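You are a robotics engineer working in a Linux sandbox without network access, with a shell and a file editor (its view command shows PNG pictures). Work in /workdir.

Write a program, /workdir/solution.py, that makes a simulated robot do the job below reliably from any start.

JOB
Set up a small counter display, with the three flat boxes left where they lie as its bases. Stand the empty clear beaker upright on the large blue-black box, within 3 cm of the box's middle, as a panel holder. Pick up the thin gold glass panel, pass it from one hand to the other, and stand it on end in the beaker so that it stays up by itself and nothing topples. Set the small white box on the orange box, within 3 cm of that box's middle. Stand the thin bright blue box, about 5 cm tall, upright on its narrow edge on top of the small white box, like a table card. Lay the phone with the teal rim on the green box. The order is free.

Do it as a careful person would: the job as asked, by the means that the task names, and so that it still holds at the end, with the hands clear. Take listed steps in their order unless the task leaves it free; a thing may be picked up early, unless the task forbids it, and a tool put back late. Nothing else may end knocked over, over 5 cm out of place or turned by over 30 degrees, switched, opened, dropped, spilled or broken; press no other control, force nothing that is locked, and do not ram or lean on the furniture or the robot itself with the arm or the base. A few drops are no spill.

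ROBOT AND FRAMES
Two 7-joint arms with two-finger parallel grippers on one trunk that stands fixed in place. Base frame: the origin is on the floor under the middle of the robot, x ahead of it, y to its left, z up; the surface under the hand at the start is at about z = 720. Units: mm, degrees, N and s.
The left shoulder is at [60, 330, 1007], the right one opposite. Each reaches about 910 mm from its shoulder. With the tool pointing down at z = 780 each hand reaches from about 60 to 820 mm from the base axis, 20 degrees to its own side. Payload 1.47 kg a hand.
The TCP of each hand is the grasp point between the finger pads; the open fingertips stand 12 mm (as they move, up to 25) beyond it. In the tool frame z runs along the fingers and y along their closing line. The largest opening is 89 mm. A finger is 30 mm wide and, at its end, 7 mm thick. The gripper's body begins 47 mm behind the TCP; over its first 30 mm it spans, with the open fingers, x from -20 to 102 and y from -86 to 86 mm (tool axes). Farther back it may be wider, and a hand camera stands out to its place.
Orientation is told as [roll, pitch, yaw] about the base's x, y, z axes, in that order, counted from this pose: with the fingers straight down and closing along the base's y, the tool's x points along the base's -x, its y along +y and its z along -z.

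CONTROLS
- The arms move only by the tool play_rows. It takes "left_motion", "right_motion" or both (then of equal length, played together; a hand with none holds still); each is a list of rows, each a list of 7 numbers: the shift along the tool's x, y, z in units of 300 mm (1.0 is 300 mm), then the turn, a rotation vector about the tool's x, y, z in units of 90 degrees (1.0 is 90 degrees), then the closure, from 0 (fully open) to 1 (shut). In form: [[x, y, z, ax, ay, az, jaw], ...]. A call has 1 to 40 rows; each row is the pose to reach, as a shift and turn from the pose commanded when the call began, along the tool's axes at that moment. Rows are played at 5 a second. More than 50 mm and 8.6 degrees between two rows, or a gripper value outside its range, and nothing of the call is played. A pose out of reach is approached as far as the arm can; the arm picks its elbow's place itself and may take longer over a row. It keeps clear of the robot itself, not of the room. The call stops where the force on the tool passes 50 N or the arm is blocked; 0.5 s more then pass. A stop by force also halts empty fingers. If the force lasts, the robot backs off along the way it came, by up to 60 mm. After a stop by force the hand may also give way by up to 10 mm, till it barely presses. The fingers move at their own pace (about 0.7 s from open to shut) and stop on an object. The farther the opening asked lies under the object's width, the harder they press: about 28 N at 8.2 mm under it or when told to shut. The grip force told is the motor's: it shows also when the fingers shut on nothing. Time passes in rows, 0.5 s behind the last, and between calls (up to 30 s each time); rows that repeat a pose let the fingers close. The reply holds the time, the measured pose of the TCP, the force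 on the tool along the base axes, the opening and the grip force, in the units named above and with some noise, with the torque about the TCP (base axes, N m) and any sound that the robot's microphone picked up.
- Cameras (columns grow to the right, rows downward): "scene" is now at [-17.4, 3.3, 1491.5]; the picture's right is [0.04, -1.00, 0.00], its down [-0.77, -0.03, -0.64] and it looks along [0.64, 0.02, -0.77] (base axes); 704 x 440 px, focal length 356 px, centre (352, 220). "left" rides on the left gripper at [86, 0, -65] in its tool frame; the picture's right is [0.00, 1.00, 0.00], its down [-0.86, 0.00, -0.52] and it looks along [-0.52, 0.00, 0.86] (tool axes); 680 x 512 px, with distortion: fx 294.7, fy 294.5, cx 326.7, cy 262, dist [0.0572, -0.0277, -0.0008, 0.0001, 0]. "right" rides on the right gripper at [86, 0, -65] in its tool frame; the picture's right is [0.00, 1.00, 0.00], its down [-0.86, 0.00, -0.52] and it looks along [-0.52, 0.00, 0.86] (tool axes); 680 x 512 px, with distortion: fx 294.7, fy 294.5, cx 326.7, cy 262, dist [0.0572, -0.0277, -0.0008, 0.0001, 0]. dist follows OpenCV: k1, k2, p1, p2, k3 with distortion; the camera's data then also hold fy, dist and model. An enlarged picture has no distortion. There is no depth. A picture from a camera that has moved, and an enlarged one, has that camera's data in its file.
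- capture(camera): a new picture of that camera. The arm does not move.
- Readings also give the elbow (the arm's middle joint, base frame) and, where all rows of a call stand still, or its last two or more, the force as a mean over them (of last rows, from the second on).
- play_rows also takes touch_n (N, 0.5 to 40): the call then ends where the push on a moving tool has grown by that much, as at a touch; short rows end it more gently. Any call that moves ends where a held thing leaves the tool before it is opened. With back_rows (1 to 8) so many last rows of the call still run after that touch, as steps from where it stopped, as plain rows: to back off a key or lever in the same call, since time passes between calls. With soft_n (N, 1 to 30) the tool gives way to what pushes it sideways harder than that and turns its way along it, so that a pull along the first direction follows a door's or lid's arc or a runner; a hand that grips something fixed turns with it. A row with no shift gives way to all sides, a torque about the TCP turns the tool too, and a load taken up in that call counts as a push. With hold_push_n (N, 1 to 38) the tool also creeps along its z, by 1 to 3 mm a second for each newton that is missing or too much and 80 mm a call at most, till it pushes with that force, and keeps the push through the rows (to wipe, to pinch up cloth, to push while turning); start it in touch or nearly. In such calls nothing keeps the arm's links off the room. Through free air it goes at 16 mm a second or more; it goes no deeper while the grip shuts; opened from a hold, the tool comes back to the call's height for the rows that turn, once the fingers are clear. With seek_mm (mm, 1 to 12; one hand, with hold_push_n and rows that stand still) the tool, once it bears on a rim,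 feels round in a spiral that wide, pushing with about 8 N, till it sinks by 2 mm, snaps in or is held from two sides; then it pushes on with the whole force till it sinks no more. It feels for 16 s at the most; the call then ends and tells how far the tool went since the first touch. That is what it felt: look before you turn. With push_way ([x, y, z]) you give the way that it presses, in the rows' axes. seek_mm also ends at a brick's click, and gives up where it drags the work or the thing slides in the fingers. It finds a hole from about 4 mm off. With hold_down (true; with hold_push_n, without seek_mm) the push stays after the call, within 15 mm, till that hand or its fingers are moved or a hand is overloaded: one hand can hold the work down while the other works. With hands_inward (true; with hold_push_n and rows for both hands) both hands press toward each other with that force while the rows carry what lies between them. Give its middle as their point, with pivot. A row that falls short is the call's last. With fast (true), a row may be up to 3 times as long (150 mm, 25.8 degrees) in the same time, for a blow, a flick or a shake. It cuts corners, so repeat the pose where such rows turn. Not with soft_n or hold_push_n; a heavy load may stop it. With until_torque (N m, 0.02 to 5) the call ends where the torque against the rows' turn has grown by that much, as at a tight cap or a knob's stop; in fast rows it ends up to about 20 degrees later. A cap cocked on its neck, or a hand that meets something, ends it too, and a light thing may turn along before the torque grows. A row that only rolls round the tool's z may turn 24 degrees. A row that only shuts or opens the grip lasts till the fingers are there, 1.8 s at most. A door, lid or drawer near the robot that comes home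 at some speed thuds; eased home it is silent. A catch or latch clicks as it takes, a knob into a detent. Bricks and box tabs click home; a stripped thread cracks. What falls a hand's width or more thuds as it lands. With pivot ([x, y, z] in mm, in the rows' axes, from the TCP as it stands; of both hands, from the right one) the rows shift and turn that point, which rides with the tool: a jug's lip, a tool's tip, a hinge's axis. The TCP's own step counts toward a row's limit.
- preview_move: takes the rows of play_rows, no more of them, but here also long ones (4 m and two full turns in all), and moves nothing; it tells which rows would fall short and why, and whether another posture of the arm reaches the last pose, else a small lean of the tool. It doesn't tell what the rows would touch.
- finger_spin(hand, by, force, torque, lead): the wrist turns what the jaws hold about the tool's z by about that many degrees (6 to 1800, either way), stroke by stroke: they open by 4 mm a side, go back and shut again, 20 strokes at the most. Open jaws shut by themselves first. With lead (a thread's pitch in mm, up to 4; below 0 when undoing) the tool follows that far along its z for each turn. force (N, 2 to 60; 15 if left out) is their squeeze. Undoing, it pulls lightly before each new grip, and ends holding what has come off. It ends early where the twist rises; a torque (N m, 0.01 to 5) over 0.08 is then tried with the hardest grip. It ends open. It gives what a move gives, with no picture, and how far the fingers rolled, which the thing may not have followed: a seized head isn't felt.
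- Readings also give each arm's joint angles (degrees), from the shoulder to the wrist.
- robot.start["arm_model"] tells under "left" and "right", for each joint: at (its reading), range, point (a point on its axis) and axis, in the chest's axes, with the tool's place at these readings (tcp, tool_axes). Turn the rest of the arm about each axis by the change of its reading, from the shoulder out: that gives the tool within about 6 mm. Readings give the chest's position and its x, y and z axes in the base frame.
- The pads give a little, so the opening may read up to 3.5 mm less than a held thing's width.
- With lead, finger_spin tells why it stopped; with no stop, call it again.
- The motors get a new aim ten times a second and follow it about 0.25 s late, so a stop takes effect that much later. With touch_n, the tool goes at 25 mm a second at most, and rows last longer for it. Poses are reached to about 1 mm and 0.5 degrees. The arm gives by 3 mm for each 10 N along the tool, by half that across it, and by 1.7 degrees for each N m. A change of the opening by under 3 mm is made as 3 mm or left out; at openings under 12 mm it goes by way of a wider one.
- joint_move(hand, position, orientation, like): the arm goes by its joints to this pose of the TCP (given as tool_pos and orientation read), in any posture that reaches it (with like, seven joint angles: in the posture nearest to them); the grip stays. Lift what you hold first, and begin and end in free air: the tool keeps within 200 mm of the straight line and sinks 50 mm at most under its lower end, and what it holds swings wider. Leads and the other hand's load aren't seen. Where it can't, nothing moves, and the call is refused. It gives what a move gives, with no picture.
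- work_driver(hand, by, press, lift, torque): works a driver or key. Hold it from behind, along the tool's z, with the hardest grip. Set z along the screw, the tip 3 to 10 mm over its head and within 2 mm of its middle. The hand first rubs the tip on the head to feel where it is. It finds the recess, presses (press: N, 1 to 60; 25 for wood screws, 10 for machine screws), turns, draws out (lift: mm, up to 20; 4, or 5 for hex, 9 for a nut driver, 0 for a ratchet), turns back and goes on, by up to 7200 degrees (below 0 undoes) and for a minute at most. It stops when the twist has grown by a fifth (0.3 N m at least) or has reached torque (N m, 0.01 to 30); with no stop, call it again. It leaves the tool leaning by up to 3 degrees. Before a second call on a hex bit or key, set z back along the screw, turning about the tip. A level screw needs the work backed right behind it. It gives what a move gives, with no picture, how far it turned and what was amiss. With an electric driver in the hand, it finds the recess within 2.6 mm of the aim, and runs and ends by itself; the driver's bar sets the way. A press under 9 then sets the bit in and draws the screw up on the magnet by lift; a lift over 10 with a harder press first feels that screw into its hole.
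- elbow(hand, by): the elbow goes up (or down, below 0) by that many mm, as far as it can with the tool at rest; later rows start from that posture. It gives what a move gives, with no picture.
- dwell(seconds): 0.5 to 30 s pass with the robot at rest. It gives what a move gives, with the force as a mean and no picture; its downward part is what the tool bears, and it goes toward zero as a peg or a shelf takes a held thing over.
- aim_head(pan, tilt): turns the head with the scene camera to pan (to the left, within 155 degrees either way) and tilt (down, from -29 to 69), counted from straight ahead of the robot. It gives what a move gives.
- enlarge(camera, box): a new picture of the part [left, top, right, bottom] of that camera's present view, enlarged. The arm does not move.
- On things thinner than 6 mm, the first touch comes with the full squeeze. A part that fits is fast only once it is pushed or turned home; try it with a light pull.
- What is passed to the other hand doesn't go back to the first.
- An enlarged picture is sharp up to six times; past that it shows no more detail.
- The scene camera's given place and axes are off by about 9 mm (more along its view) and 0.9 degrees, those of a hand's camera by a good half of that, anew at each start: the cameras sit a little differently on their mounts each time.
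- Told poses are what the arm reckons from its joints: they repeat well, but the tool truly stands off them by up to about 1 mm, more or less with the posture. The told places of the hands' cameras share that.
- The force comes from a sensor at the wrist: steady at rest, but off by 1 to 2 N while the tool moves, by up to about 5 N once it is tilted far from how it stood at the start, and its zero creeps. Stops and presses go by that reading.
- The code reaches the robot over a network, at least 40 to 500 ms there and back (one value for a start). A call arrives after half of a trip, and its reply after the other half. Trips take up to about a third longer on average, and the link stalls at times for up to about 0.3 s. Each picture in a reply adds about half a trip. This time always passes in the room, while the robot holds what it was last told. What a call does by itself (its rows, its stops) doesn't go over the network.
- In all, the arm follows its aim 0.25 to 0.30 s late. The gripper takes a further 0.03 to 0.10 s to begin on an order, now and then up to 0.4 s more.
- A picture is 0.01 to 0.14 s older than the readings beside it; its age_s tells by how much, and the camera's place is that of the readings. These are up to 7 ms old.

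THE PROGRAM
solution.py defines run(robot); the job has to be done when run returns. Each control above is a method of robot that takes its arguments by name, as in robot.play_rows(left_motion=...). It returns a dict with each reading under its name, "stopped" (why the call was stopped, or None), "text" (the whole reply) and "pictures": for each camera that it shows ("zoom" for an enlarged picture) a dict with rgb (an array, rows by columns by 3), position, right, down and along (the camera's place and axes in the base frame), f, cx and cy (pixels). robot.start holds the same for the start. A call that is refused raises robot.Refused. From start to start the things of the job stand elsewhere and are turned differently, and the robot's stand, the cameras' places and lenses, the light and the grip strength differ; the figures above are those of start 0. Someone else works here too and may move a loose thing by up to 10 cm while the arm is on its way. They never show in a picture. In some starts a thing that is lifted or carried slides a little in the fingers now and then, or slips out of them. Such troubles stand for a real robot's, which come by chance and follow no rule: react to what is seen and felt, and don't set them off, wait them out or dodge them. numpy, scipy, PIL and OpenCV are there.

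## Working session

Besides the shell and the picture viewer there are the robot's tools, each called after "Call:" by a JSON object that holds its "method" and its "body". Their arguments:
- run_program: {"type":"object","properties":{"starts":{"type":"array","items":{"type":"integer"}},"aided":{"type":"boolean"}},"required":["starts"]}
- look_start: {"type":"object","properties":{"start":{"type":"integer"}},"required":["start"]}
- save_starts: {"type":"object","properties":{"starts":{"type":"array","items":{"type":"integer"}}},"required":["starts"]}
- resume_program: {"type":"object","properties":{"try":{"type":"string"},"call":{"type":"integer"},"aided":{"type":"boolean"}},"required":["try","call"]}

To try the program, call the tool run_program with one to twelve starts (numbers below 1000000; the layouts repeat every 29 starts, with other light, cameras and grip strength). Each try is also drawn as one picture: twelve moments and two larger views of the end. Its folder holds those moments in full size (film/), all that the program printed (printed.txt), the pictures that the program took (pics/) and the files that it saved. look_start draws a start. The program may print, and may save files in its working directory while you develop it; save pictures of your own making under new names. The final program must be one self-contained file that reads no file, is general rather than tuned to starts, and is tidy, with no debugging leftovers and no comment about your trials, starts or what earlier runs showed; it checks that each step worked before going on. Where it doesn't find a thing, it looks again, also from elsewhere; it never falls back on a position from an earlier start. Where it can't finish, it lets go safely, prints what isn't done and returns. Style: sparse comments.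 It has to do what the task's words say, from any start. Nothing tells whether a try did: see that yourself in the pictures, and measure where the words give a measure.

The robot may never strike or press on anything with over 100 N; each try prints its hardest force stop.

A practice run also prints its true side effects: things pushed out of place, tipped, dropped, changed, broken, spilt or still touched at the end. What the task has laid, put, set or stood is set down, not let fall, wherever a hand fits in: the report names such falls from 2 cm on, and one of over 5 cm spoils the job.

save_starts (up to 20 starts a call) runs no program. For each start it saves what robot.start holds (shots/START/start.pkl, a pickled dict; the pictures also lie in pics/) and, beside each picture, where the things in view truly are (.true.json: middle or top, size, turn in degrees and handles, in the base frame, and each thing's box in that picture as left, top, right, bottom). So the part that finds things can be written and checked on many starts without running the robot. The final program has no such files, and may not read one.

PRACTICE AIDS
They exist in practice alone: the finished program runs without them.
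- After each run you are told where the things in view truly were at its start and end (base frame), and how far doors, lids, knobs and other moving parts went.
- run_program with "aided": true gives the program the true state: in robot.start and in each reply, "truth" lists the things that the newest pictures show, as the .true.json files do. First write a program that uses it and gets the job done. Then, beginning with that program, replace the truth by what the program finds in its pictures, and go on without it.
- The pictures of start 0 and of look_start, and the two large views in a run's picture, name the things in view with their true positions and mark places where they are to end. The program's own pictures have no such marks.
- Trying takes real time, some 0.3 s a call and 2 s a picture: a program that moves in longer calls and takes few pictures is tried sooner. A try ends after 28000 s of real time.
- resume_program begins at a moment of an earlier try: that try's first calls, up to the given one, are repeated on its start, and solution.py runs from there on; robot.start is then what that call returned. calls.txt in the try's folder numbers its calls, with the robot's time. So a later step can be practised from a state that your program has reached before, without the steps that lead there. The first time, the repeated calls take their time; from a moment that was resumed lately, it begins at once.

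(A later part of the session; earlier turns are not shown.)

View /workdir/v/213_m.png

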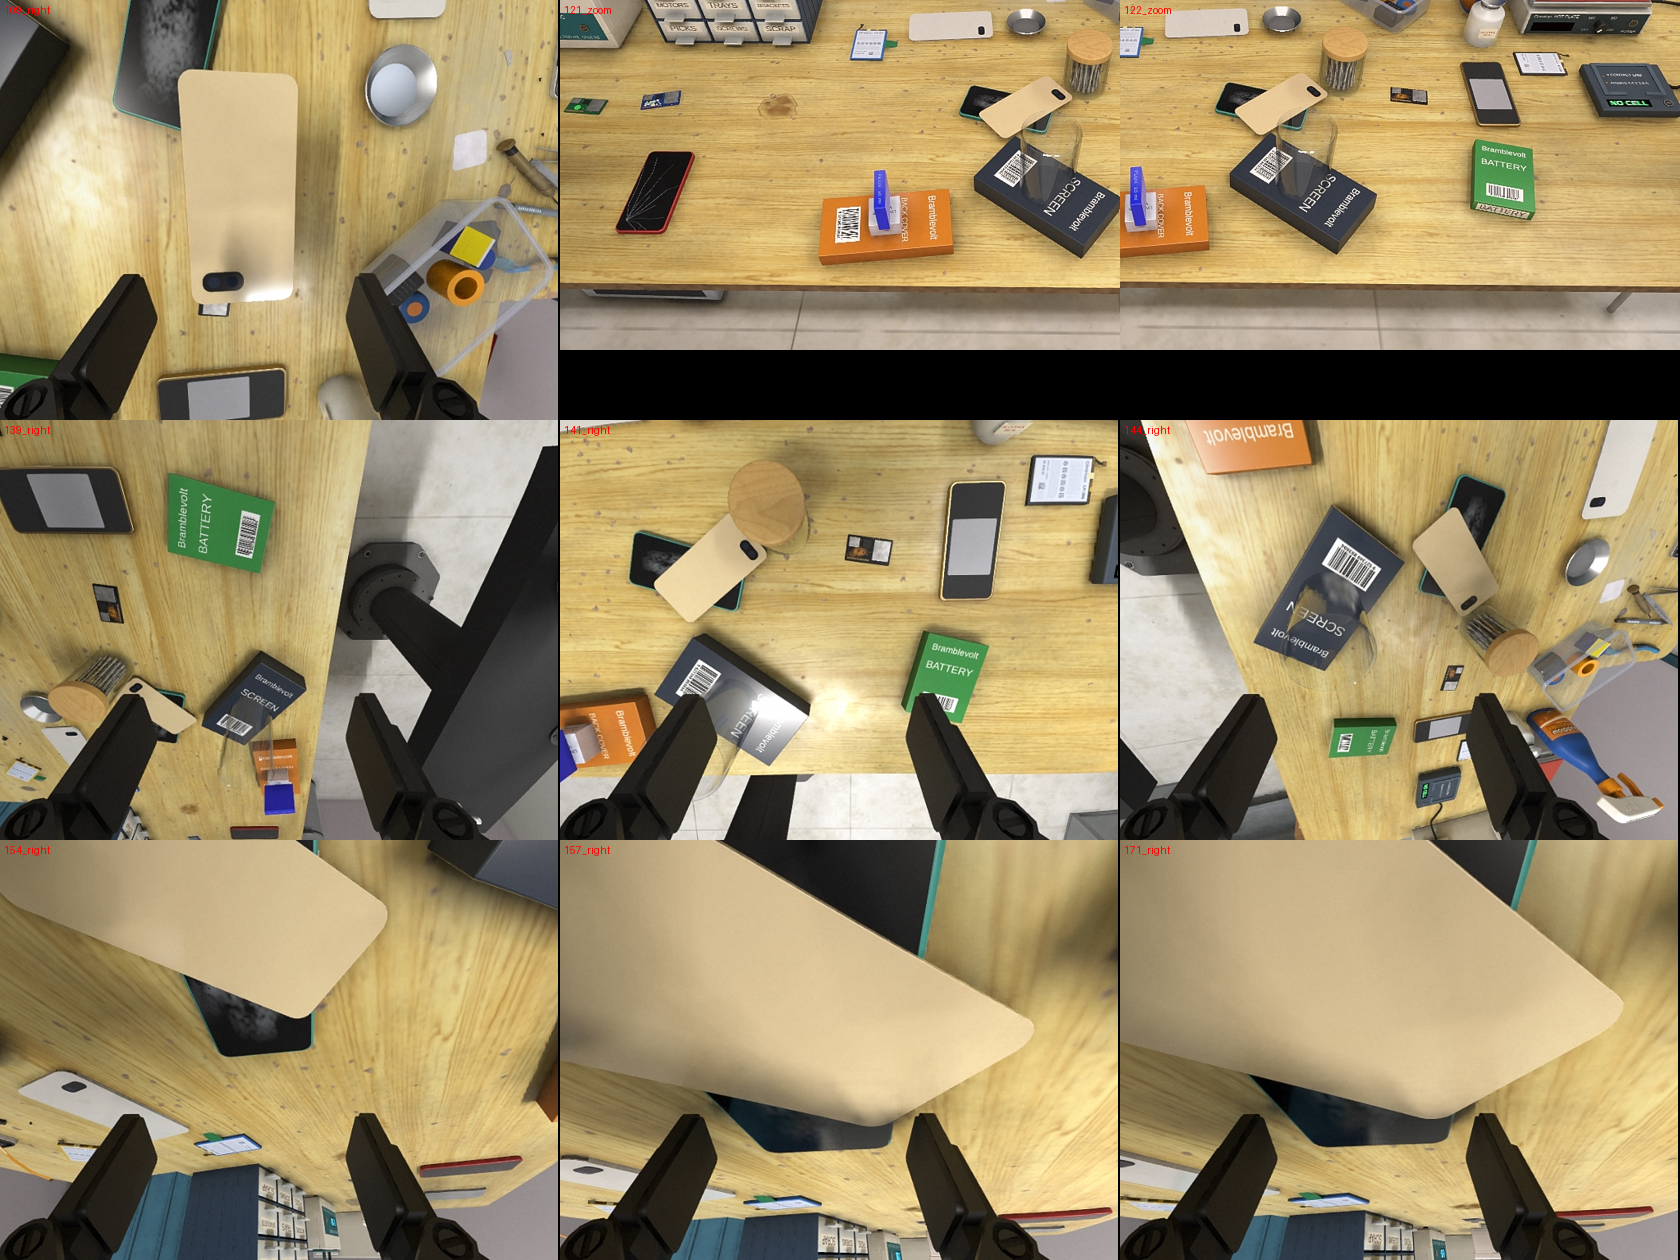

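```bash
cd /workdir; cat src/c_plan.py; cat src/z_dev.py
```

```text
# ---------------------------------------------------------------- free space and grasps

CELL, CORNER, GRID = 4.0, np.array([100.0, -800.0]), (250, 400)
MAP_X, MAP_Y = np.indices(GRID) * CELL + CORNER[:, None, None]
HOVER = 70.0
GRIP_DEPTH = {"phone": 10, "white box": 22, "blue box": 36, "beaker": 40, "panel": 21}
LEANS = (0, 10, -10, 20, -20, 30, -30, 38, -38, 46, -46)
TOPPLED_SLIDES = {"blue box": (0, -12, 12), "white box": (0, -6, 6), "beaker": (-45, 45)}


def cells(points):
    index = np.clip(np.round((points[..., :2] - CORNER) / CELL).astype(int), 0, np.subtract(GRID, 1))
    return index[..., 0], index[..., 1]


def disc(radius):
    return cv2.getStructuringElement(cv2.MORPH_ELLIPSE, (2 * int(radius) + 1,) * 2)


def footprint(thing, margin=0):
    mask = np.zeros(GRID, np.uint8)
    outline = np.stack(cells(thing.solid())[::-1], 1).astype(np.int32)
    cv2.fillConvexPoly(mask, cv2.convexHull(outline), 1)
    return cv2.dilate(mask, disc(margin / CELL)) > 0


class Heights:
    """A height map of obstacles that tells how far sets of points keep from them."""
    RADII = (0, 4, 8, 12, 20, 32)

    def __init__(self, heights):
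        self.maps = [cv2.dilate(heights.astype(np.float32), disc(r / CELL)) for r in self.RADII]

    def clearance(self, world):
        index, z = cells(world), world[..., 2]
        best = np.clip(z - self.maps[0][index], -20, 40)
        for radius, heights in zip(self.RADII[1:], self.maps[1:]):
            best = np.minimum(best, np.hypot(radius - 2, np.maximum(z - heights[index], 0)))
        return best.min(-1)


class Space:
    """Known things are hard obstacles; the clutter map errs on the tall side, so it only costs."""

    def __init__(self, things, clutter):
        heights = np.zeros(GRID)
        for thing in things:
            standing_panel = thing.name == "panel" and not thing.upright
            heights = np.maximum(heights, footprint(thing, 20 * standing_panel) * (thing.top + 10 * standing_panel))
        self.known, self.clutter = Heights(heights), Heights(clutter)

    def cost(self, points):
        known, clutter = self.known.clearance(points), self.clutter.clearance(points)
        cost = (np.maximum(24 - known, 0) / 7) ** 2 + (np.maximum(12 - clutter, 0) / 8) ** 2
        return np.where(known > 3, cost, np.inf)

    def hand_cost(self, arm, poses, gap, floor=TABLE):
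        body, fingers = arm.outline(poses, gap), apply(poses, finger_points(gap))
        low = body[..., 2].min(-1) - min(floor, TABLE + SIZES["dark box"][2])
        cost = self.cost(np.concatenate([body, fingers], 1)) + (np.maximum(20 - low, 0) / 5) ** 2
        return np.where((low > 8) & (fingers[..., 2].min(-1) > floor - 2), cost, np.inf)


class Grasp:
    def __init__(self, pose, in_hand, width, cost, on_floor):
        self.pose, self.in_hand, self.width, self.cost, self.on_floor = pose, in_hand, width, cost, on_floor
        self.opening = min(width + 34, OPEN)


def closing_lines(thing):
    """Directions across which a thing fits the jaws, each with its width."""
    if thing.name in ROUND and thing.upright:
        return [(turn(z=a)[:3, 0], thing.size[0]) for a in range(0, 360, 15)]
    level = np.argsort(abs(thing.pose[2, :3]))[:2]
    if thing.name == "blue box" and thing.upright:
        level = [0]
    return [(sign * thing.pose[:3, k], thing.size[k]) for k in level for sign in (1, -1) if thing.size[k] <= 80]


def touches_palm(thing, in_hand):
    x, y, z = apply(in_hand, thing.skin).T
    return np.any((z < -41) & (abs(y) < 55) & ((abs(x) < 30) | (abs(x - 87) < 24)))


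def slides(thing):
    """How far from its middle a thing may be gripped, each with its cost."""
    if thing.name in TOPPLED_SLIDES:
        return [(slide, 0) for slide in ((0,) if thing.upright else TOPPLED_SLIDES[thing.name])]
    if thing.name == "panel":
        return [(-42, 0), (42, 0), (-50, 0.5), (50, 0.5), (-57, 1.5), (57, 1.5)]
    return [(slide, (slide / 14) ** 2) for slide in (0, -12, 12, -24, 24, -36, 36, -46, 46)]


def grasps(thing, floor):
    """Grips from above, slid along the thing and leaning. A twisted one first turns it into line."""
    pad = np.array(list(product(np.arange(-15, 15.1), np.arange(-36, 0.1))))
    axis = np.argmax(abs(thing.pose[2, :3]))
    upward, half = thing.pose[:3, axis] * np.sign(thing.pose[2, axis]), thing.size[axis] / 2
    twists = (0,) if thing.name in ROUND else (0, -4, 4, -8, 8) + (-14, 14) * (thing.name == "phone")
    skews = (0, -3, 3, -6, 6) if thing.name == "panel" else (0,)
    rolling, found = thing.name in ROUND and not thing.upright, []
    depths = [(GRIP_DEPTH[thing.name], 0)] + [(11, 6)] * (thing.name == "blue box")
    for (line, width), (grip_depth, depth_cost), lean in product(closing_lines(thing), depths, LEANS):
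        sine, cosine = np.sin(np.radians(lean)), np.cos(np.radians(lean))
        lowest = floor + 15 * abs(sine)
        tip = max(thing.centre[2] + (-8 if rolling else half - grip_depth * cosine), lowest)
        along, depth = pad[:, 0] * cosine + pad[:, 1] * sine, pad[:, 1] * cosine - pad[:, 0] * sine
        touching = abs(tip - depth - thing.centre[2]) < half + 0.5
        if not touching.any():
            continue
        reach_in = shift(-along[touching].mean(), 0, thing.centre[2] - tip) @ turn(y=lean) @ shift(z=-tip_length(width))
        for (slide, slide_cost), skew in product(slides(thing), skews):
            contact = frame(thing.centre, -upward, np.cross(line, -upward)) @ shift(slide)
            in_hand = inverse(contact @ turn(x=skew) @ reach_in) @ thing.pose
            if not touches_palm(thing, in_hand):
                cost = slide_cost + depth_cost + (lean / 22) ** 2 + (skew / 3) ** 2
                found += [Grasp(contact @ turn(z=twist) @ turn(x=skew) @ reach_in, in_hand, width,
                                cost + (twist / 3.5) ** 2, tip == lowest) for twist in twists]
    return found


def presses(thing, gap):
    """Poses, in the thing's frame, in which the fingertips bear on its top, and their costs."""
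    poses, costs = [], []
    for slide, yaw, lean in product((0, -35, 35) if thing.name == "panel" else (0,), range(0, 360, 30), (0, -25, 25)):
        spot = shift(*(thing.centre + slide * thing.pose[:3, 1])[:2], thing.top + 15 * np.sin(np.radians(abs(lean))))
        poses.append(inverse(thing.pose) @ spot @ turn(z=yaw) @ turn(y=180 + lean) @ shift(z=-tip_length(gap)))
        costs.append(abs(slide) / 20 + abs(lean) / 12)
    return np.array(poses), np.array(costs)


def reach_cost(arm, poses, rise=HOVER):
    return np.where(poses[:, 2, 2] < -0.55, arm.strain(poses) + arm.strain(shift(z=rise) @ poses) / 2, np.inf)


def cheapest(costs, count):
    return [k for k in np.argsort(costs)[:count] if np.isfinite(costs[k])]


def by_cost(options):
    return min(options, key=lambda option: option[0])


def settle(costs, extra):
    """The lowest of the costs and its row, once extra(rows) is added; that is worked out only as far as needed."""
    best, order = (np.inf, 0), cheapest(costs, 300)
    for rows in (order[k:k + 12] for k in range(0, len(order), 12)):
        if costs[rows[0]] < best[0]:
            best = by_cost([best, *zip(costs[rows] + extra(rows), rows)])
    return best


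def rank_grasps(arm, candidates, space, floor):
    """The grasps that this arm can make, as (cost, grasp), cheapest first."""
    ranked = []
    for opening in {g.opening for g in candidates}:
        group = [g for g in candidates if g.opening == opening]
        poses = np.array([g.pose for g in group])
        costs = np.array([g.cost for g in group]) + reach_cost(arm, poses)
        rows = cheapest(costs, 900)
        if rows:
            ranked += zip(costs[rows] + space.hand_cost(arm, poses[rows], opening, floor), [group[k] for k in rows])
    return sorted((pair for pair in ranked if np.isfinite(pair[0])), key=lambda pair: pair[0])


class Spots:
    """Poses in which a thing may be set down, with their costs."""

    def __init__(self, thing, poses, costs, space, floor):
        self.space, self.floor = space, floor
        self.poses = np.array(poses)
        self.costs = costs + space.cost(apply(self.poses, thing.skin) + 30 * UP * (thing.name == "panel"))

    def best(self, arm, in_hand, width):
        """The cost and the thing's pose for the best spot, held like this."""
        tools = self.poses @ inverse(in_hand)
        cost, row = settle(self.costs + reach_cost(arm, tools),
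                           lambda rows: self.space.hand_cost(arm, tools[rows], min(width + 20, OPEN), self.floor))
        return cost, self.poses[row]


# Poses in which the right hand may offer the panel, its free end toward the left hand.
OFFERS = np.array([shift(x, y, z) @ turn(z=yaw) @ turn(x=rise) for x, y, z, yaw, rise in
                   product((420, 480, 540), range(-150, 151, 75), (880, 930, 980, 1030), (-20, 0, 20), (0, 15, 30, 45))])
MIRROR = np.diag([1.0, -1, 1, 1])


def held_end(in_hand):
    return np.sign((inverse(in_hand) @ [0, 0, 5, 1])[1])


def hands_apart(A, B):
    hand = np.vstack([finger_points(OPEN), body_points(OPEN)])
    return cdist(apply(A, hand), apply(B, hand)).min()




# ================================================================ development logging only
import pickle, time, traceback
DBG = open('dbg.txt', 'w')
LOG = []
JOB = []
def print(*a):
    DBG.write((f"[{JOB[0].readings['t']:.0f}] " if JOB else '') + ' '.join(map(str, a)) + '\n'); DBG.flush()
TRUE = {"screen box": "dark box", "back cover box": "orange box", "battery box": "green box", "wipes box": "white box",
        "blue flux box": "blue box", "teal phone": "phone", "gold glass back": "panel", "clear water beaker": "beaker"}
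TRUTH = {}
STACK = []
def note_truth(truth):
    for t in truth or []:
        key = (t.get("centre"), t.get("yaw"), t.get("tilt"))
        name = TRUE.get(t["name"], t["name"])
        if name in TRUTH and TRUTH[name] != key and (np.abs(np.subtract(TRUTH[name][0], key[0])).max() > 1.5 or TRUTH[name][1:] != key[1:]):
            print("      truth", name, key, t.get("foot_top_z"))
        TRUTH[name] = key
def show(thing):
    tilt = np.degrees(np.arccos(min(abs(thing.pose[2, 2]), 1)))
    out = f"{thing.name} {thing.centre.round(1).tolist()} yaw {heading(thing.pose[:3, 0]):.0f} tilt {tilt:.0f}"
    return out + (f" ERR {(thing.centre - TRUTH[thing.name][0]).round(1).tolist()}" if thing.name in TRUTH else "")
def state(arm):
    span, roll, bend = arm.posture(arm.pose)
    return (f"{arm.side} {arm.read('tool_pos')} {arm.read('orientation')} gap {arm.gap} grip {arm.read('gripper_force')} F {arm.read('contact_force')} "
            f"span {span:.0f} J {np.round(arm.read('joint angles')).astype(int).tolist()} {(arm.readings['stopped'] or '')[:70]}")
class Spy:
    def __init__(self, robot):
        self.robot, self.start, self.Refused, self.count = robot, robot.start, robot.Refused, 0
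    def __getattr__(self, name):
        def call(**k):
            self.count += 1
            reply = getattr(self.robot, name)(**k)
            if name in ("capture", "enlarge"):
                picture = dict(list(reply["pictures"].values())[0]); picture["rgb"] = cv2.imencode(".png", picture["rgb"])[1]
                job = JOB[0]
                LOG.append(dict(camera=k["camera"], tag="/".join(STACK), picture=picture, truth=reply.get("truth"), box=k.get("box"), call=self.count,
                                readings={k: v for k, v in job.readings.items() if k not in ("pictures", "text", "truth")},
                                things={n: (t.pose.copy(), t.size.copy()) for n, t in job.things.items()},
                                mounts={n: m.copy() for n, m in job.eyes.mounts.items()},
                                loads={s: (a.load.name, a.in_hand) for s, a in job.arms.items() if a.load}))
                note_truth(reply.get("truth"))
            elif name != "play_rows":
                print("   ", name, k.get("hand", ""), reply.get("stopped") or "")
            for line in (reply.get("text") or "").splitlines():
                if "sound" in line.lower() or "heard" in line.lower(): print("    SOUND", line[:150])
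            return reply
        return call
def traced(cls, name, before=None, after=None):
    inner = getattr(cls, name)
    def outer(self, *a, **k):
        STACK.append(name); t0 = time.process_time()
        if before and before(self, *a, **k) != '' or name in ('survey', 'review', 'sweep'): print(" " * len(STACK) + f"> {name} (call {JOB[0].robot.count} pic {len(LOG)})", before(self, *a, **k))
        try:
            result = inner(self, *a, **k)
            if after: print(" " * len(STACK) + f"< {name}", after(self, result, *a, **k), f"cpu {time.process_time() - t0:.1f}" * (time.process_time() - t0 > 1.5))
            return result
        except Trouble as trouble:
            if not hasattr(trouble, "told"):
                trouble.told = True
                for arm in JOB[0].arms.values(): print("    !!", state(arm))
            raise
        finally:
            STACK.pop()
    setattr(cls, name, outer)
for _n in ("survey", "review", "sweep", "give_up"): traced(Job, _n, lambda s, *a: "", lambda s, r, *a: s.unseen)
for _n in ("set_down", "pass_panel", "stand_panel"): traced(Job, _n, lambda s, arm: arm.load.name + " " + arm.side)
traced(Job, "pick_up", lambda s, t, arm, g: f"{t.name} {arm.side} own {g.cost:.1f} lean {np.degrees(np.arccos(-g.pose[2, 2])):.0f}")
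traced(Job, "plan", None, lambda s, r, t: f"{t.name} cost {r[0]:.1f} {r[1].side if r[1] else None}")
traced(Job, "find_top", lambda s, t: show(t) + f" z {t.pose[:3, 2].round(2)}", lambda s, r, t: f"z {t.pose[:3, 2].round(2)}")
traced(Job, "way_out", None, lambda s, r, t: f"{t.name} {r and (r[0].side, r[1], (r[2][-1] @ inverse(r[2][0]) @ t.pose)[:3, 3].round(), apart(r[2][0], r[2][-1]))}")
traced(Arm, "rise", lambda s, *a: state(s) if "make_room" in STACK else "")
traced(Job, "make_room")
traced(Job, "gauge", None, lambda s, r, arm: f"widest {s.widest % PITCH:.1f}")
traced(Job, "lower", None, lambda s, r, arm, goal: f"{r} above goal {arm.pose[2, 3] - goal[2, 3]:.1f}")
traced(Job, "aim_panel", None, lambda s, r, arm: f"seat {r[:3, 3].round(1)}")
traced(Job, "let_go", lambda s, arm, pose: show(arm.load))
traced(Job, "travel", None, lambda s, r, arm, goal: state(arm))
traced(Arm, "feel", None, lambda s, r, *a: f"{r} {state(s)}")
traced(Arm, "set_opening", None, lambda s, r, *a: f"{s.side} {s.opening:.0f} gap {s.gap} grip {s.read('gripper_force')} F {s.read('contact_force')}")
traced(Eyes, "take_stock", None, lambda s, r, v: "\n      ".join([str(r)] + [show(t) for t in s.things.values()] + [str({k: m.round(1).tolist() for k, m in s.mounts.items()})]))
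traced(Eyes, "track", None, lambda s, r, t, v: f"{r} {show(t)} share {getattr(s, 'share', None)}")
traced(Eyes, "seek", None, lambda s, r, n, v: f"{r} {show(s.things[n]) if n in s.things else n}")
traced(Eyes, "refit", None, lambda s, r, arm, v: f"{show(arm.load)} share {getattr(s, 'share', None)} in hand {arm.in_hand[:3, 3].round(1)} {Rotation.from_matrix(arm.in_hand[:3, :3]).as_euler('xyz', degrees=True).round(1)}")
_fit = Eyes.fit
def fit(self, things, *a, **k):
    share = _fit(self, things, *a, **k)
    self.share = (getattr(self, "share", []) if STACK[-1:] != ["refit"] else [])[-3:] + [round(float(share), 2)]
    return share
Eyes.fit = fit
def run(robot):
    job = Job(Spy(robot)); JOB[:] = [job]
    note_truth(robot.start.get("truth"))
    try:
        dev_run(job)
    except Exception:
        print(traceback.format_exc())
    finally:
        print("END", job.robot.count, "calls")
        pickle.dump(LOG, open("log.pkl", "wb"))
def dev_run(job):
    job.run()
```

```bash
cd /workdir; cat src/a_geom.py; cat src/d_view.py
```

```text
"""Sets up the counter display: beaker with panel, white box with blue card, phone."""
from itertools import product, takewhile

import cv2
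import numpy as np
from scipy.spatial.distance import cdist
from scipy.spatial.transform import Rotation

TABLE = 720.0
OPEN, SQUEEZE = 88.7, 9.0
SIZES = {
    "dark box": (100, 190, 35), "orange box": (95, 180, 25), "green box": (85, 120, 22),
    "white box": (42, 46, 26), "blue box": (15, 62, 50), "phone": (71, 148, 8),
    "panel": (71, 149, 2), "beaker": (80, 80, 115), "stand": (74, 74, 0),
}
CORNER_RADIUS = {"phone": 9, "panel": 9, "beaker": 40, "stand": 37}
BEAKER_PROFILE = ((0.965, -55), (1, 57.5))
BEAKER_FACETS = 14
BASES = ("dark box", "orange box", "green box")
ROUND, GLASS = ("beaker", "stand"), ("beaker", "panel")
GOALS = {"beaker": "dark box", "phone": "green box", "white box": "orange box", "blue box": "white box", "panel": "beaker"}


class Trouble(Exception):
    """A step did not go as planned."""


# ---------------------------------------------------------------- geometry

UP = np.array([0.0, 0.0, 1.0])
inverse = np.linalg.inv


def norm(v):
    return np.linalg.norm(v, axis=-1)


def unit(v):
    return v / np.maximum(norm(v), 1e-9)[..., None]


def dot(a, b):
    return np.sum(a * b, axis=-1)


def across(v, axis):
    return v - axis * dot(v, axis)[..., None]


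def shift(x=0.0, y=0.0, z=0.0):
    T = np.eye(4)
    T[:3, 3] = x, y, z
    return T


def turn(x=0.0, y=0.0, z=0.0):
    T = np.eye(4)
    T[:3, :3] = cv2.Rodrigues(np.radians([x, y, z]))[0]
    return T


def about(point, T):
    return shift(*point) @ T @ shift(*np.negative(point))


def frame(position, z, x):
    z = unit(np.asarray(z, float))
    x = unit(across(np.asarray(x, float), z))
    T = np.tile(np.eye(4), (*z.shape[:-1], 1, 1))
    T[..., :3, :] = np.stack([x, np.cross(z, x), z, position], -1)
    return T


def apply(T, points):
    return points @ np.swapaxes(T[..., :3, :3], -1, -2) + T[..., None, :3, 3]


def apart(A, B):
    """Distance and angle between two poses."""
    cosine = (np.sum(A[:3, :3] * B[:3, :3]) - 1) / 2
    return norm(A[:3, 3] - B[:3, 3]), np.degrees(np.arccos(np.clip(cosine, -1, 1)))


def blend(A, B, t):
    rotvec = Rotation.from_matrix(A[:3, :3].T @ B[:3, :3]).as_rotvec(degrees=True)
    return shift(*(t * (B[:3, 3] - A[:3, 3]))) @ A @ turn(*(t * rotvec))


def heading(v):
    return np.degrees(np.arctan2(v[1], v[0]))


def block(x, y, z, step=np.inf):
    """Points on the surface of a box given by its three ranges."""
    axes = [np.linspace(a, b, max(int(np.ceil(abs(b - a) / step)), 1) + 1) for a, b in (x, y, z)]
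    points = np.array(list(product(*axes)))
    return points[((points == points.min(0)) | (points == points.max(0))).any(1)]


DOWN = turn(y=180)


class Thing:
    def __init__(self, name, pose, size=None):
        self.name, self.pose = name, pose
        self.size = np.array(SIZES[name] if size is None else size, float)
        half, radius = self.size / 2, CORNER_RADIUS.get(name, 0)
        arc = np.linspace(0, np.pi / 2, 1 + radius // 3)
        quarter = half[:2] - radius + radius * np.c_[np.cos(arc), np.sin(arc)]
        ring = np.unique(np.vstack([quarter * sign for sign in product((1, -1), repeat=2)]).round(6), axis=0)
        profile = BEAKER_PROFILE if name == "beaker" else ((1, -half[2]), (1, half[2]))
        self.corners = np.vstack([np.c_[ring * scale, np.full(len(ring), z)] for scale, z in profile])
        self.skin = self.corners if name in ROUND else block(*zip(-half, half), step=25)

    @property
    def centre(self):
        return self.pose[:3, 3]

    @property
    def height(self):
        return np.abs(self.pose[2, :3]) @ self.size

    @property
    def top(self):
        return self.centre[2] + self.height / 2

    @property
    def foot(self):
        return self.centre[2] - self.height / 2

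    @property
    def upright(self):
        return abs(self.pose[2, 2]) > 0.97

    def solid(self):
        return apply(self.pose, self.corners)

    def visible_corners(self):
        """Of the white box only the top stands out from what is around it."""
        return self.corners[np.argsort(self.solid()[:, 2])[4:]] if self.name == "white box" else self.corners

    def offset_from(self, other):
        return norm(self.centre[:2] - other.centre[:2])


# ---------------------------------------------------------------- pictures

WOOD = np.array([198, 175, 115], np.float32)


def ramp(x, a, b):
    return np.clip((x - a) / (b - a), 0, 1)


def band(x, a, b, soft):
    return ramp(x, a - soft, a) * ramp(x, b + soft, b)


def dimmed_wood(r, b, g):
    """Clear glass shows as wood that is darker than the wood around it."""
    wood = LOOKS["wood"](r, b, g)
    total, weight = (cv2.blur(cv2.blur(image, (111, 111)), (111, 111)) for image in (wood * (r + g), wood))
    return 0.4 * (1 - wood) * ramp(g, -1, -0.7) + wood * ramp(total / (weight + 1e-3) - r - g, -0.04, 0.12)


# How much a pixel looks like a thing, from log(red / green), log(blue / green) and log(green / wood's green).
LOOKS = {
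    "wood": lambda r, b, g: band(r, 0.03, 0.22, 0.04) * band(b, -0.7, -0.24, 0.08) * ramp(g, -1.0, -0.7),
    "dark box": lambda r, b, g: ramp(g, -0.3, -0.7) * band(b, -0.2, 0.4, 0.15) * band(r, -0.25, 0.12, 0.1),
    "orange box": lambda r, b, g: ramp(r, 0.22, 0.36) * ramp(b + 0.8 * r, 0.1, -0.1),
    "green box": lambda r, b, g: ramp(r, -0.05, -0.25) * ramp(b - 0.5 * r, 0.05, -0.08),
    "blue box": lambda r, b, g: ramp(b, 0.3, 0.7) * ramp(r, -0.6, -0.35),
    "white box": lambda r, b, g: band(b, -0.06, 0.14, 0.16) * band(r, -0.08, 0.08, 0.08) * ramp(g, -0.5, -0.15),
    "teal": lambda r, b, g: ramp(r, -0.08, -0.22) * band(b - 0.2 * r, -0.2, 0.1, 0.1),
    "phone": lambda r, b, g: np.maximum(ramp(g, -0.2, -0.7) * ramp(b, -0.35, -0.2), LOOKS["teal"](r, b, g)),
    "panel": lambda r, b, g: band(b, -0.29, -0.15, 0.1) * band(r, 0.05, 0.17, 0.04) * ramp(g, -0.9, -0.6),
    "beaker": dimmed_wood,
}


def sample(image, pixels):
    pixels = pixels.astype(np.float32)
    return cv2.remap(image, pixels[..., 0], pixels[..., 1], cv2.INTER_LINEAR)


class View:
    """A picture, white-balanced on the wood. The mount, shared per camera, corrects its told place."""

    def __init__(self, picture, mount, hands, things):
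        self.told, self.mount = frame(picture["position"], picture["along"], picture["right"]), mount
        self.K = np.array([[picture["f"], 0, picture["cx"] - 0.5],
                           [0, picture.get("fy", picture["f"]), picture["cy"] - 0.5], [0, 0, 1]])
        rgb, valid = picture["rgb"].astype(np.float32), np.ones(picture["rgb"].shape[:2], np.float32)
        if picture.get("dist") is not None:
            rgb, valid = (cv2.undistort(image, self.K, np.array(picture["dist"], float)) for image in (rgb, valid))
        self.rgb, self.valid = cv2.GaussianBlur(rgb, (0, 0), 0.6) + 3, valid > 0.99
        r, b, g = self.tones()
        wood = (r > 0) & (r < 0.3) & (b < -0.25) & (b > -0.8) & (g > -1) & ~self.cover(things)
        if wood.mean() > 0.03:
            self.rgb *= WOOD / np.median(self.rgb[wood], 0)
        self.hands, self.looks = hands, {}

    def tones(self):
        red, green, blue = cv2.split(np.log(self.rgb))
        return red - green, blue - green, green - np.log(WOOD[1])

    def look(self, name):
        if name not in self.looks:
            printed = self.look("white box") / 2 if name in BASES else 0
            self.looks[name] = np.maximum(LOOKS[name](*self.tones()), printed).astype(np.float32)
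        return self.looks[name]

    @property
    def pose(self):
        return self.told @ shift(*self.mount[:3]) @ turn(*self.mount[3:])

    def project(self, points):
        local = apply(inverse(self.pose), points) @ self.K.T
        return local[..., :2] / np.maximum(local[..., 2:], 5), local[..., 2]

    def shows(self, points):
        pixels, depth = self.project(points)
        return depth.min() > 15 and (pixels.max(0) > 0).all() and (pixels.min(0) < self.valid.shape[::-1]).all()

    def cover(self, solids, margin=0):
        """The pixels that these convex solids cover."""
        mask = np.zeros(self.valid.shape, np.uint8)
        for points in solids:
            pixels, depth = self.project(points)
            if depth.max() > 10:
                outline = cv2.convexHull(np.round(pixels[depth > 10].clip(-2e4, 2e4)).astype(np.int32))
                cv2.fillConvexPoly(mask, outline, 1)
                if margin:
                    cv2.polylines(mask, [outline], True, 1, 2 * margin)
        return mask > 0

    def clear(self, solids=()):
        return (self.valid & ~self.cover(self.hands, 6) & ~self.cover(solids, 2)).astype(np.float32)

    def shows_wood(self, thing):
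        """Whether bare table is seen where the thing should hide it."""
        inside = cv2.erode(self.cover([apply(thing.pose, thing.visible_corners())]).astype(np.float32), disc(8)) * self.clear()
        return np.sum(inside * self.look("wood")) > 0.06 * (inside.sum() + 200)

    def shows_print(self, thing, end):
        """Whether the face at this end of the thing's z bears a line of print."""
        x, y = np.meshgrid(np.arange(-4, 4, 0.5), np.arange(6 - thing.size[1] / 2, thing.size[1] / 2 - 6, 0.5))
        face = sample(self.rgb, self.project(apply(thing.pose, np.dstack([x, y, 0 * x + end * thing.size[2] / 2])))[0])
        ink = face[..., :2].mean(2) / face.max(2).mean()
        return np.std(cv2.blur(ink, (5, 3)) - cv2.blur(ink, (5, 15))) > 0.012

    def on_plane(self, image, z):
        """The image as it falls on the map's cells at a height."""
        H = self.K @ inverse(self.pose)[:3] @ [[0, CELL, CORNER[0]], [CELL, 0, CORNER[1]], [0, 0, z], [0, 0, 1]]
        ahead = H[2, 0] * np.arange(GRID[1]) + H[2, 1] * np.arange(GRID[0])[:, None] + H[2, 2] > 20
        return cv2.warpPerspective(image, H, GRID[::-1], flags=cv2.INTER_LINEAR | cv2.WARP_INVERSE_MAP) * ahead


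class Sighting:
    """Where a thing's outline is found in a view, within a radius (mm) of where it is expected."""
    INNER, OUTER = np.s_[:, 2:-14], np.s_[:, 14:-2]

    def __init__(self, view, thing, radius, clear):
        self.view, self.thing = view, thing
        self.points, self.normals = self.outline()
        pixels, depth = view.project(apply(thing.pose, self.points))
        zoom = view.K[0, 0] / depth.mean()
        pitch = 0.5 * max(1, zoom * (1.1 if thing.name == "beaker" else 0.6))
        count = int(max(radius * zoom / pitch, 8))
        steps = np.arange(-count - 8, count + 9) * pitch
        strip = pixels[:, None] + steps[:, None] * self.normals[:, None]
        contrast, response, visible = (self.glass_edges if thing.name == "beaker" else self.edges)(strip)
        clear = sample(clear, strip) > 0.99
        visible, steps = visible & clear[self.INNER] & clear[self.OUTER], steps[8:-8]
        best = np.argmax(response * visible * (1 - 0.5 * (steps / steps[-1]) ** 2), 1)
        rows = np.arange(len(best))
        near = np.clip(best[:, None] + np.arange(-3, 4), 0, len(steps) - 1)
        peak = contrast[rows[:, None], near] ** 4 + 1e-9
        self.targets = pixels + (np.sum(steps[near] * peak, 1) / peak.sum(1))[:, None] * self.normals
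        self.visible, self.tolerance = visible[:, count], 1 + 0.8 * zoom
        self.weights = ramp((response * visible)[rows, best], 3, 10) * self.visible

    def outline(self):
        """Evenly spread points of the thing on its silhouette, with their outward normals in the picture."""
        corners = self.thing.visible_corners()
        pixels = self.view.project(apply(self.thing.pose, corners))[0]
        ring = cv2.convexHull(pixels.astype(np.float32), returnPoints=False).ravel()
        sides = pixels[np.roll(ring, -1)] - pixels[ring]
        marks = np.concatenate([[0], np.cumsum(norm(sides))])
        at = np.linspace(0, marks[-1], int(np.clip(marks[-1] / 4, 24, 120)), endpoint=False) + 1e-3
        k = np.clip(np.searchsorted(marks, at) - 1, 0, len(ring) - 1)
        t = ((at - marks[k]) / (marks[k + 1] - marks[k]))[:, None]
        return corners[ring[k]] * (1 - t) + corners[np.roll(ring, -1)[k]] * t, unit(sides[k][:, ::-1] * [1, -1])

    def edges(self, strip):
        colour = sample(self.view.rgb, strip) * ([1.4, 0.4, 0.4] if self.thing.name == "phone" else 1)
        contrast = norm(cv2.blur(colour[:, 10:-6] - colour[:, 6:-10], (1, 3)))
        like = cv2.blur(sample(self.view.look(self.thing.name), strip), (5, 3))
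        return contrast, contrast * np.maximum(0.15 + like[self.INNER] - like[self.OUTER], 0), True

    def glass_edges(self, strip):
        """Glass darkens the wood behind it and hazes the dark box; its foot has no sharp edge."""
        red = sample(self.view.rgb, strip)[..., 0]
        wood, dark = (cv2.erode(sample(self.view.look(name), strip), np.ones((1, 11)))[:, 8:-8] > level
                      for name, level in (("wood", 0.2), ("dark box", 0.6)))
        step = np.clip(red[:, 10:-6] - red[:, 6:-10], -25, 25) * (1.0 * wood - 1.5 * dark)
        contrast = 1.2 * np.maximum(cv2.blur(step, (1, 7)), 0)
        return contrast, contrast, (wood | dark) & (self.points[:, 2:] > BEAKER_PROFILE[0][1] + 1)

    def misfit(self):
        return dot(self.view.project(apply(self.thing.pose, self.points))[0] - self.targets, self.normals)

    def matched(self):
        """How many points of the outline lie on an edge of the right colour."""
        matched = self.weights * (abs(self.misfit()) < self.tolerance)
        if self.thing.name != "phone":
            return matched.sum()
        rim = sample(self.view.look("teal"), self.targets[:, None] - np.arange(4)[:, None] * self.normals[:, None])
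        return matched.sum() * (0.3 + 0.7 * ramp(matched @ rim.max(1) / (matched.sum() + 1), 0.03, 0.25))

    def slopes(self):
        """How the misfit grows as the thing (base axes) and the camera (own axes) shift and turn."""
        pose, world = self.view.pose, apply(self.thing.pose, self.points)
        local = apply(inverse(pose), world)
        slope = np.c_[self.normals, -dot(self.normals, local[:, :2]) / local[:, 2]] * self.view.K[0, 0] / local[:, 2:]
        outer = slope @ pose[:3, :3].T
        twist = np.cross(world - self.thing.centre, outer)
        if self.thing.name in ROUND:
            twist = across(twist, self.thing.pose[:3, 2])
        return np.c_[outer, np.radians(twist)], -np.c_[slope, np.radians(np.cross(local, slope))]


# Rows are the ways in which a thing may differ from its expected pose, each by its likely amount.
FREE = 10 * np.eye(6)
SLIDING, LEVEL = FREE[[0, 1, 5]], FREE[[0, 1, 2, 5]]
MOUNT_ERROR = np.array([6, 6, 8, 0.7, 0.7, 0.7])


def adjust(sightings, things, freedom, moved, mounts, scale):
    """Moves the things, within their freedom, and the mounts so that the outlines meet their targets."""
    count = len(freedom)
    stiffness = np.concatenate([np.ones(len(moved))] + [MOUNT_ERROR ** -2] * len(mounts))
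    for _ in range(4):
        H, pull = np.diag(stiffness), -stiffness * np.concatenate([moved, *mounts])
        for s in sightings:
            misfit, (of_thing, of_camera) = s.misfit(), s.slopes()
            J = np.hstack([of_thing @ freedom.T * (thing is s.thing) for thing in things] +
                          [of_camera * (mount is s.view.mount) for mount in mounts])
            weights = s.weights / (1 + (misfit / scale / s.tolerance) ** 2) / s.tolerance ** 2
            H, pull = H + J.T * weights @ J, pull - J.T * weights @ misfit
        step = np.linalg.solve(H, pull)
        moved += step[:len(moved)]
        for thing, v in zip(things, step[:len(moved)].reshape(-1, count) @ freedom):
            thing.pose = shift(*v[:3]) @ about(thing.centre, turn(*v[3:])) @ thing.pose
        for mount, v in zip(mounts, step[len(moved):].reshape(-1, 6)):
            mount += v
```

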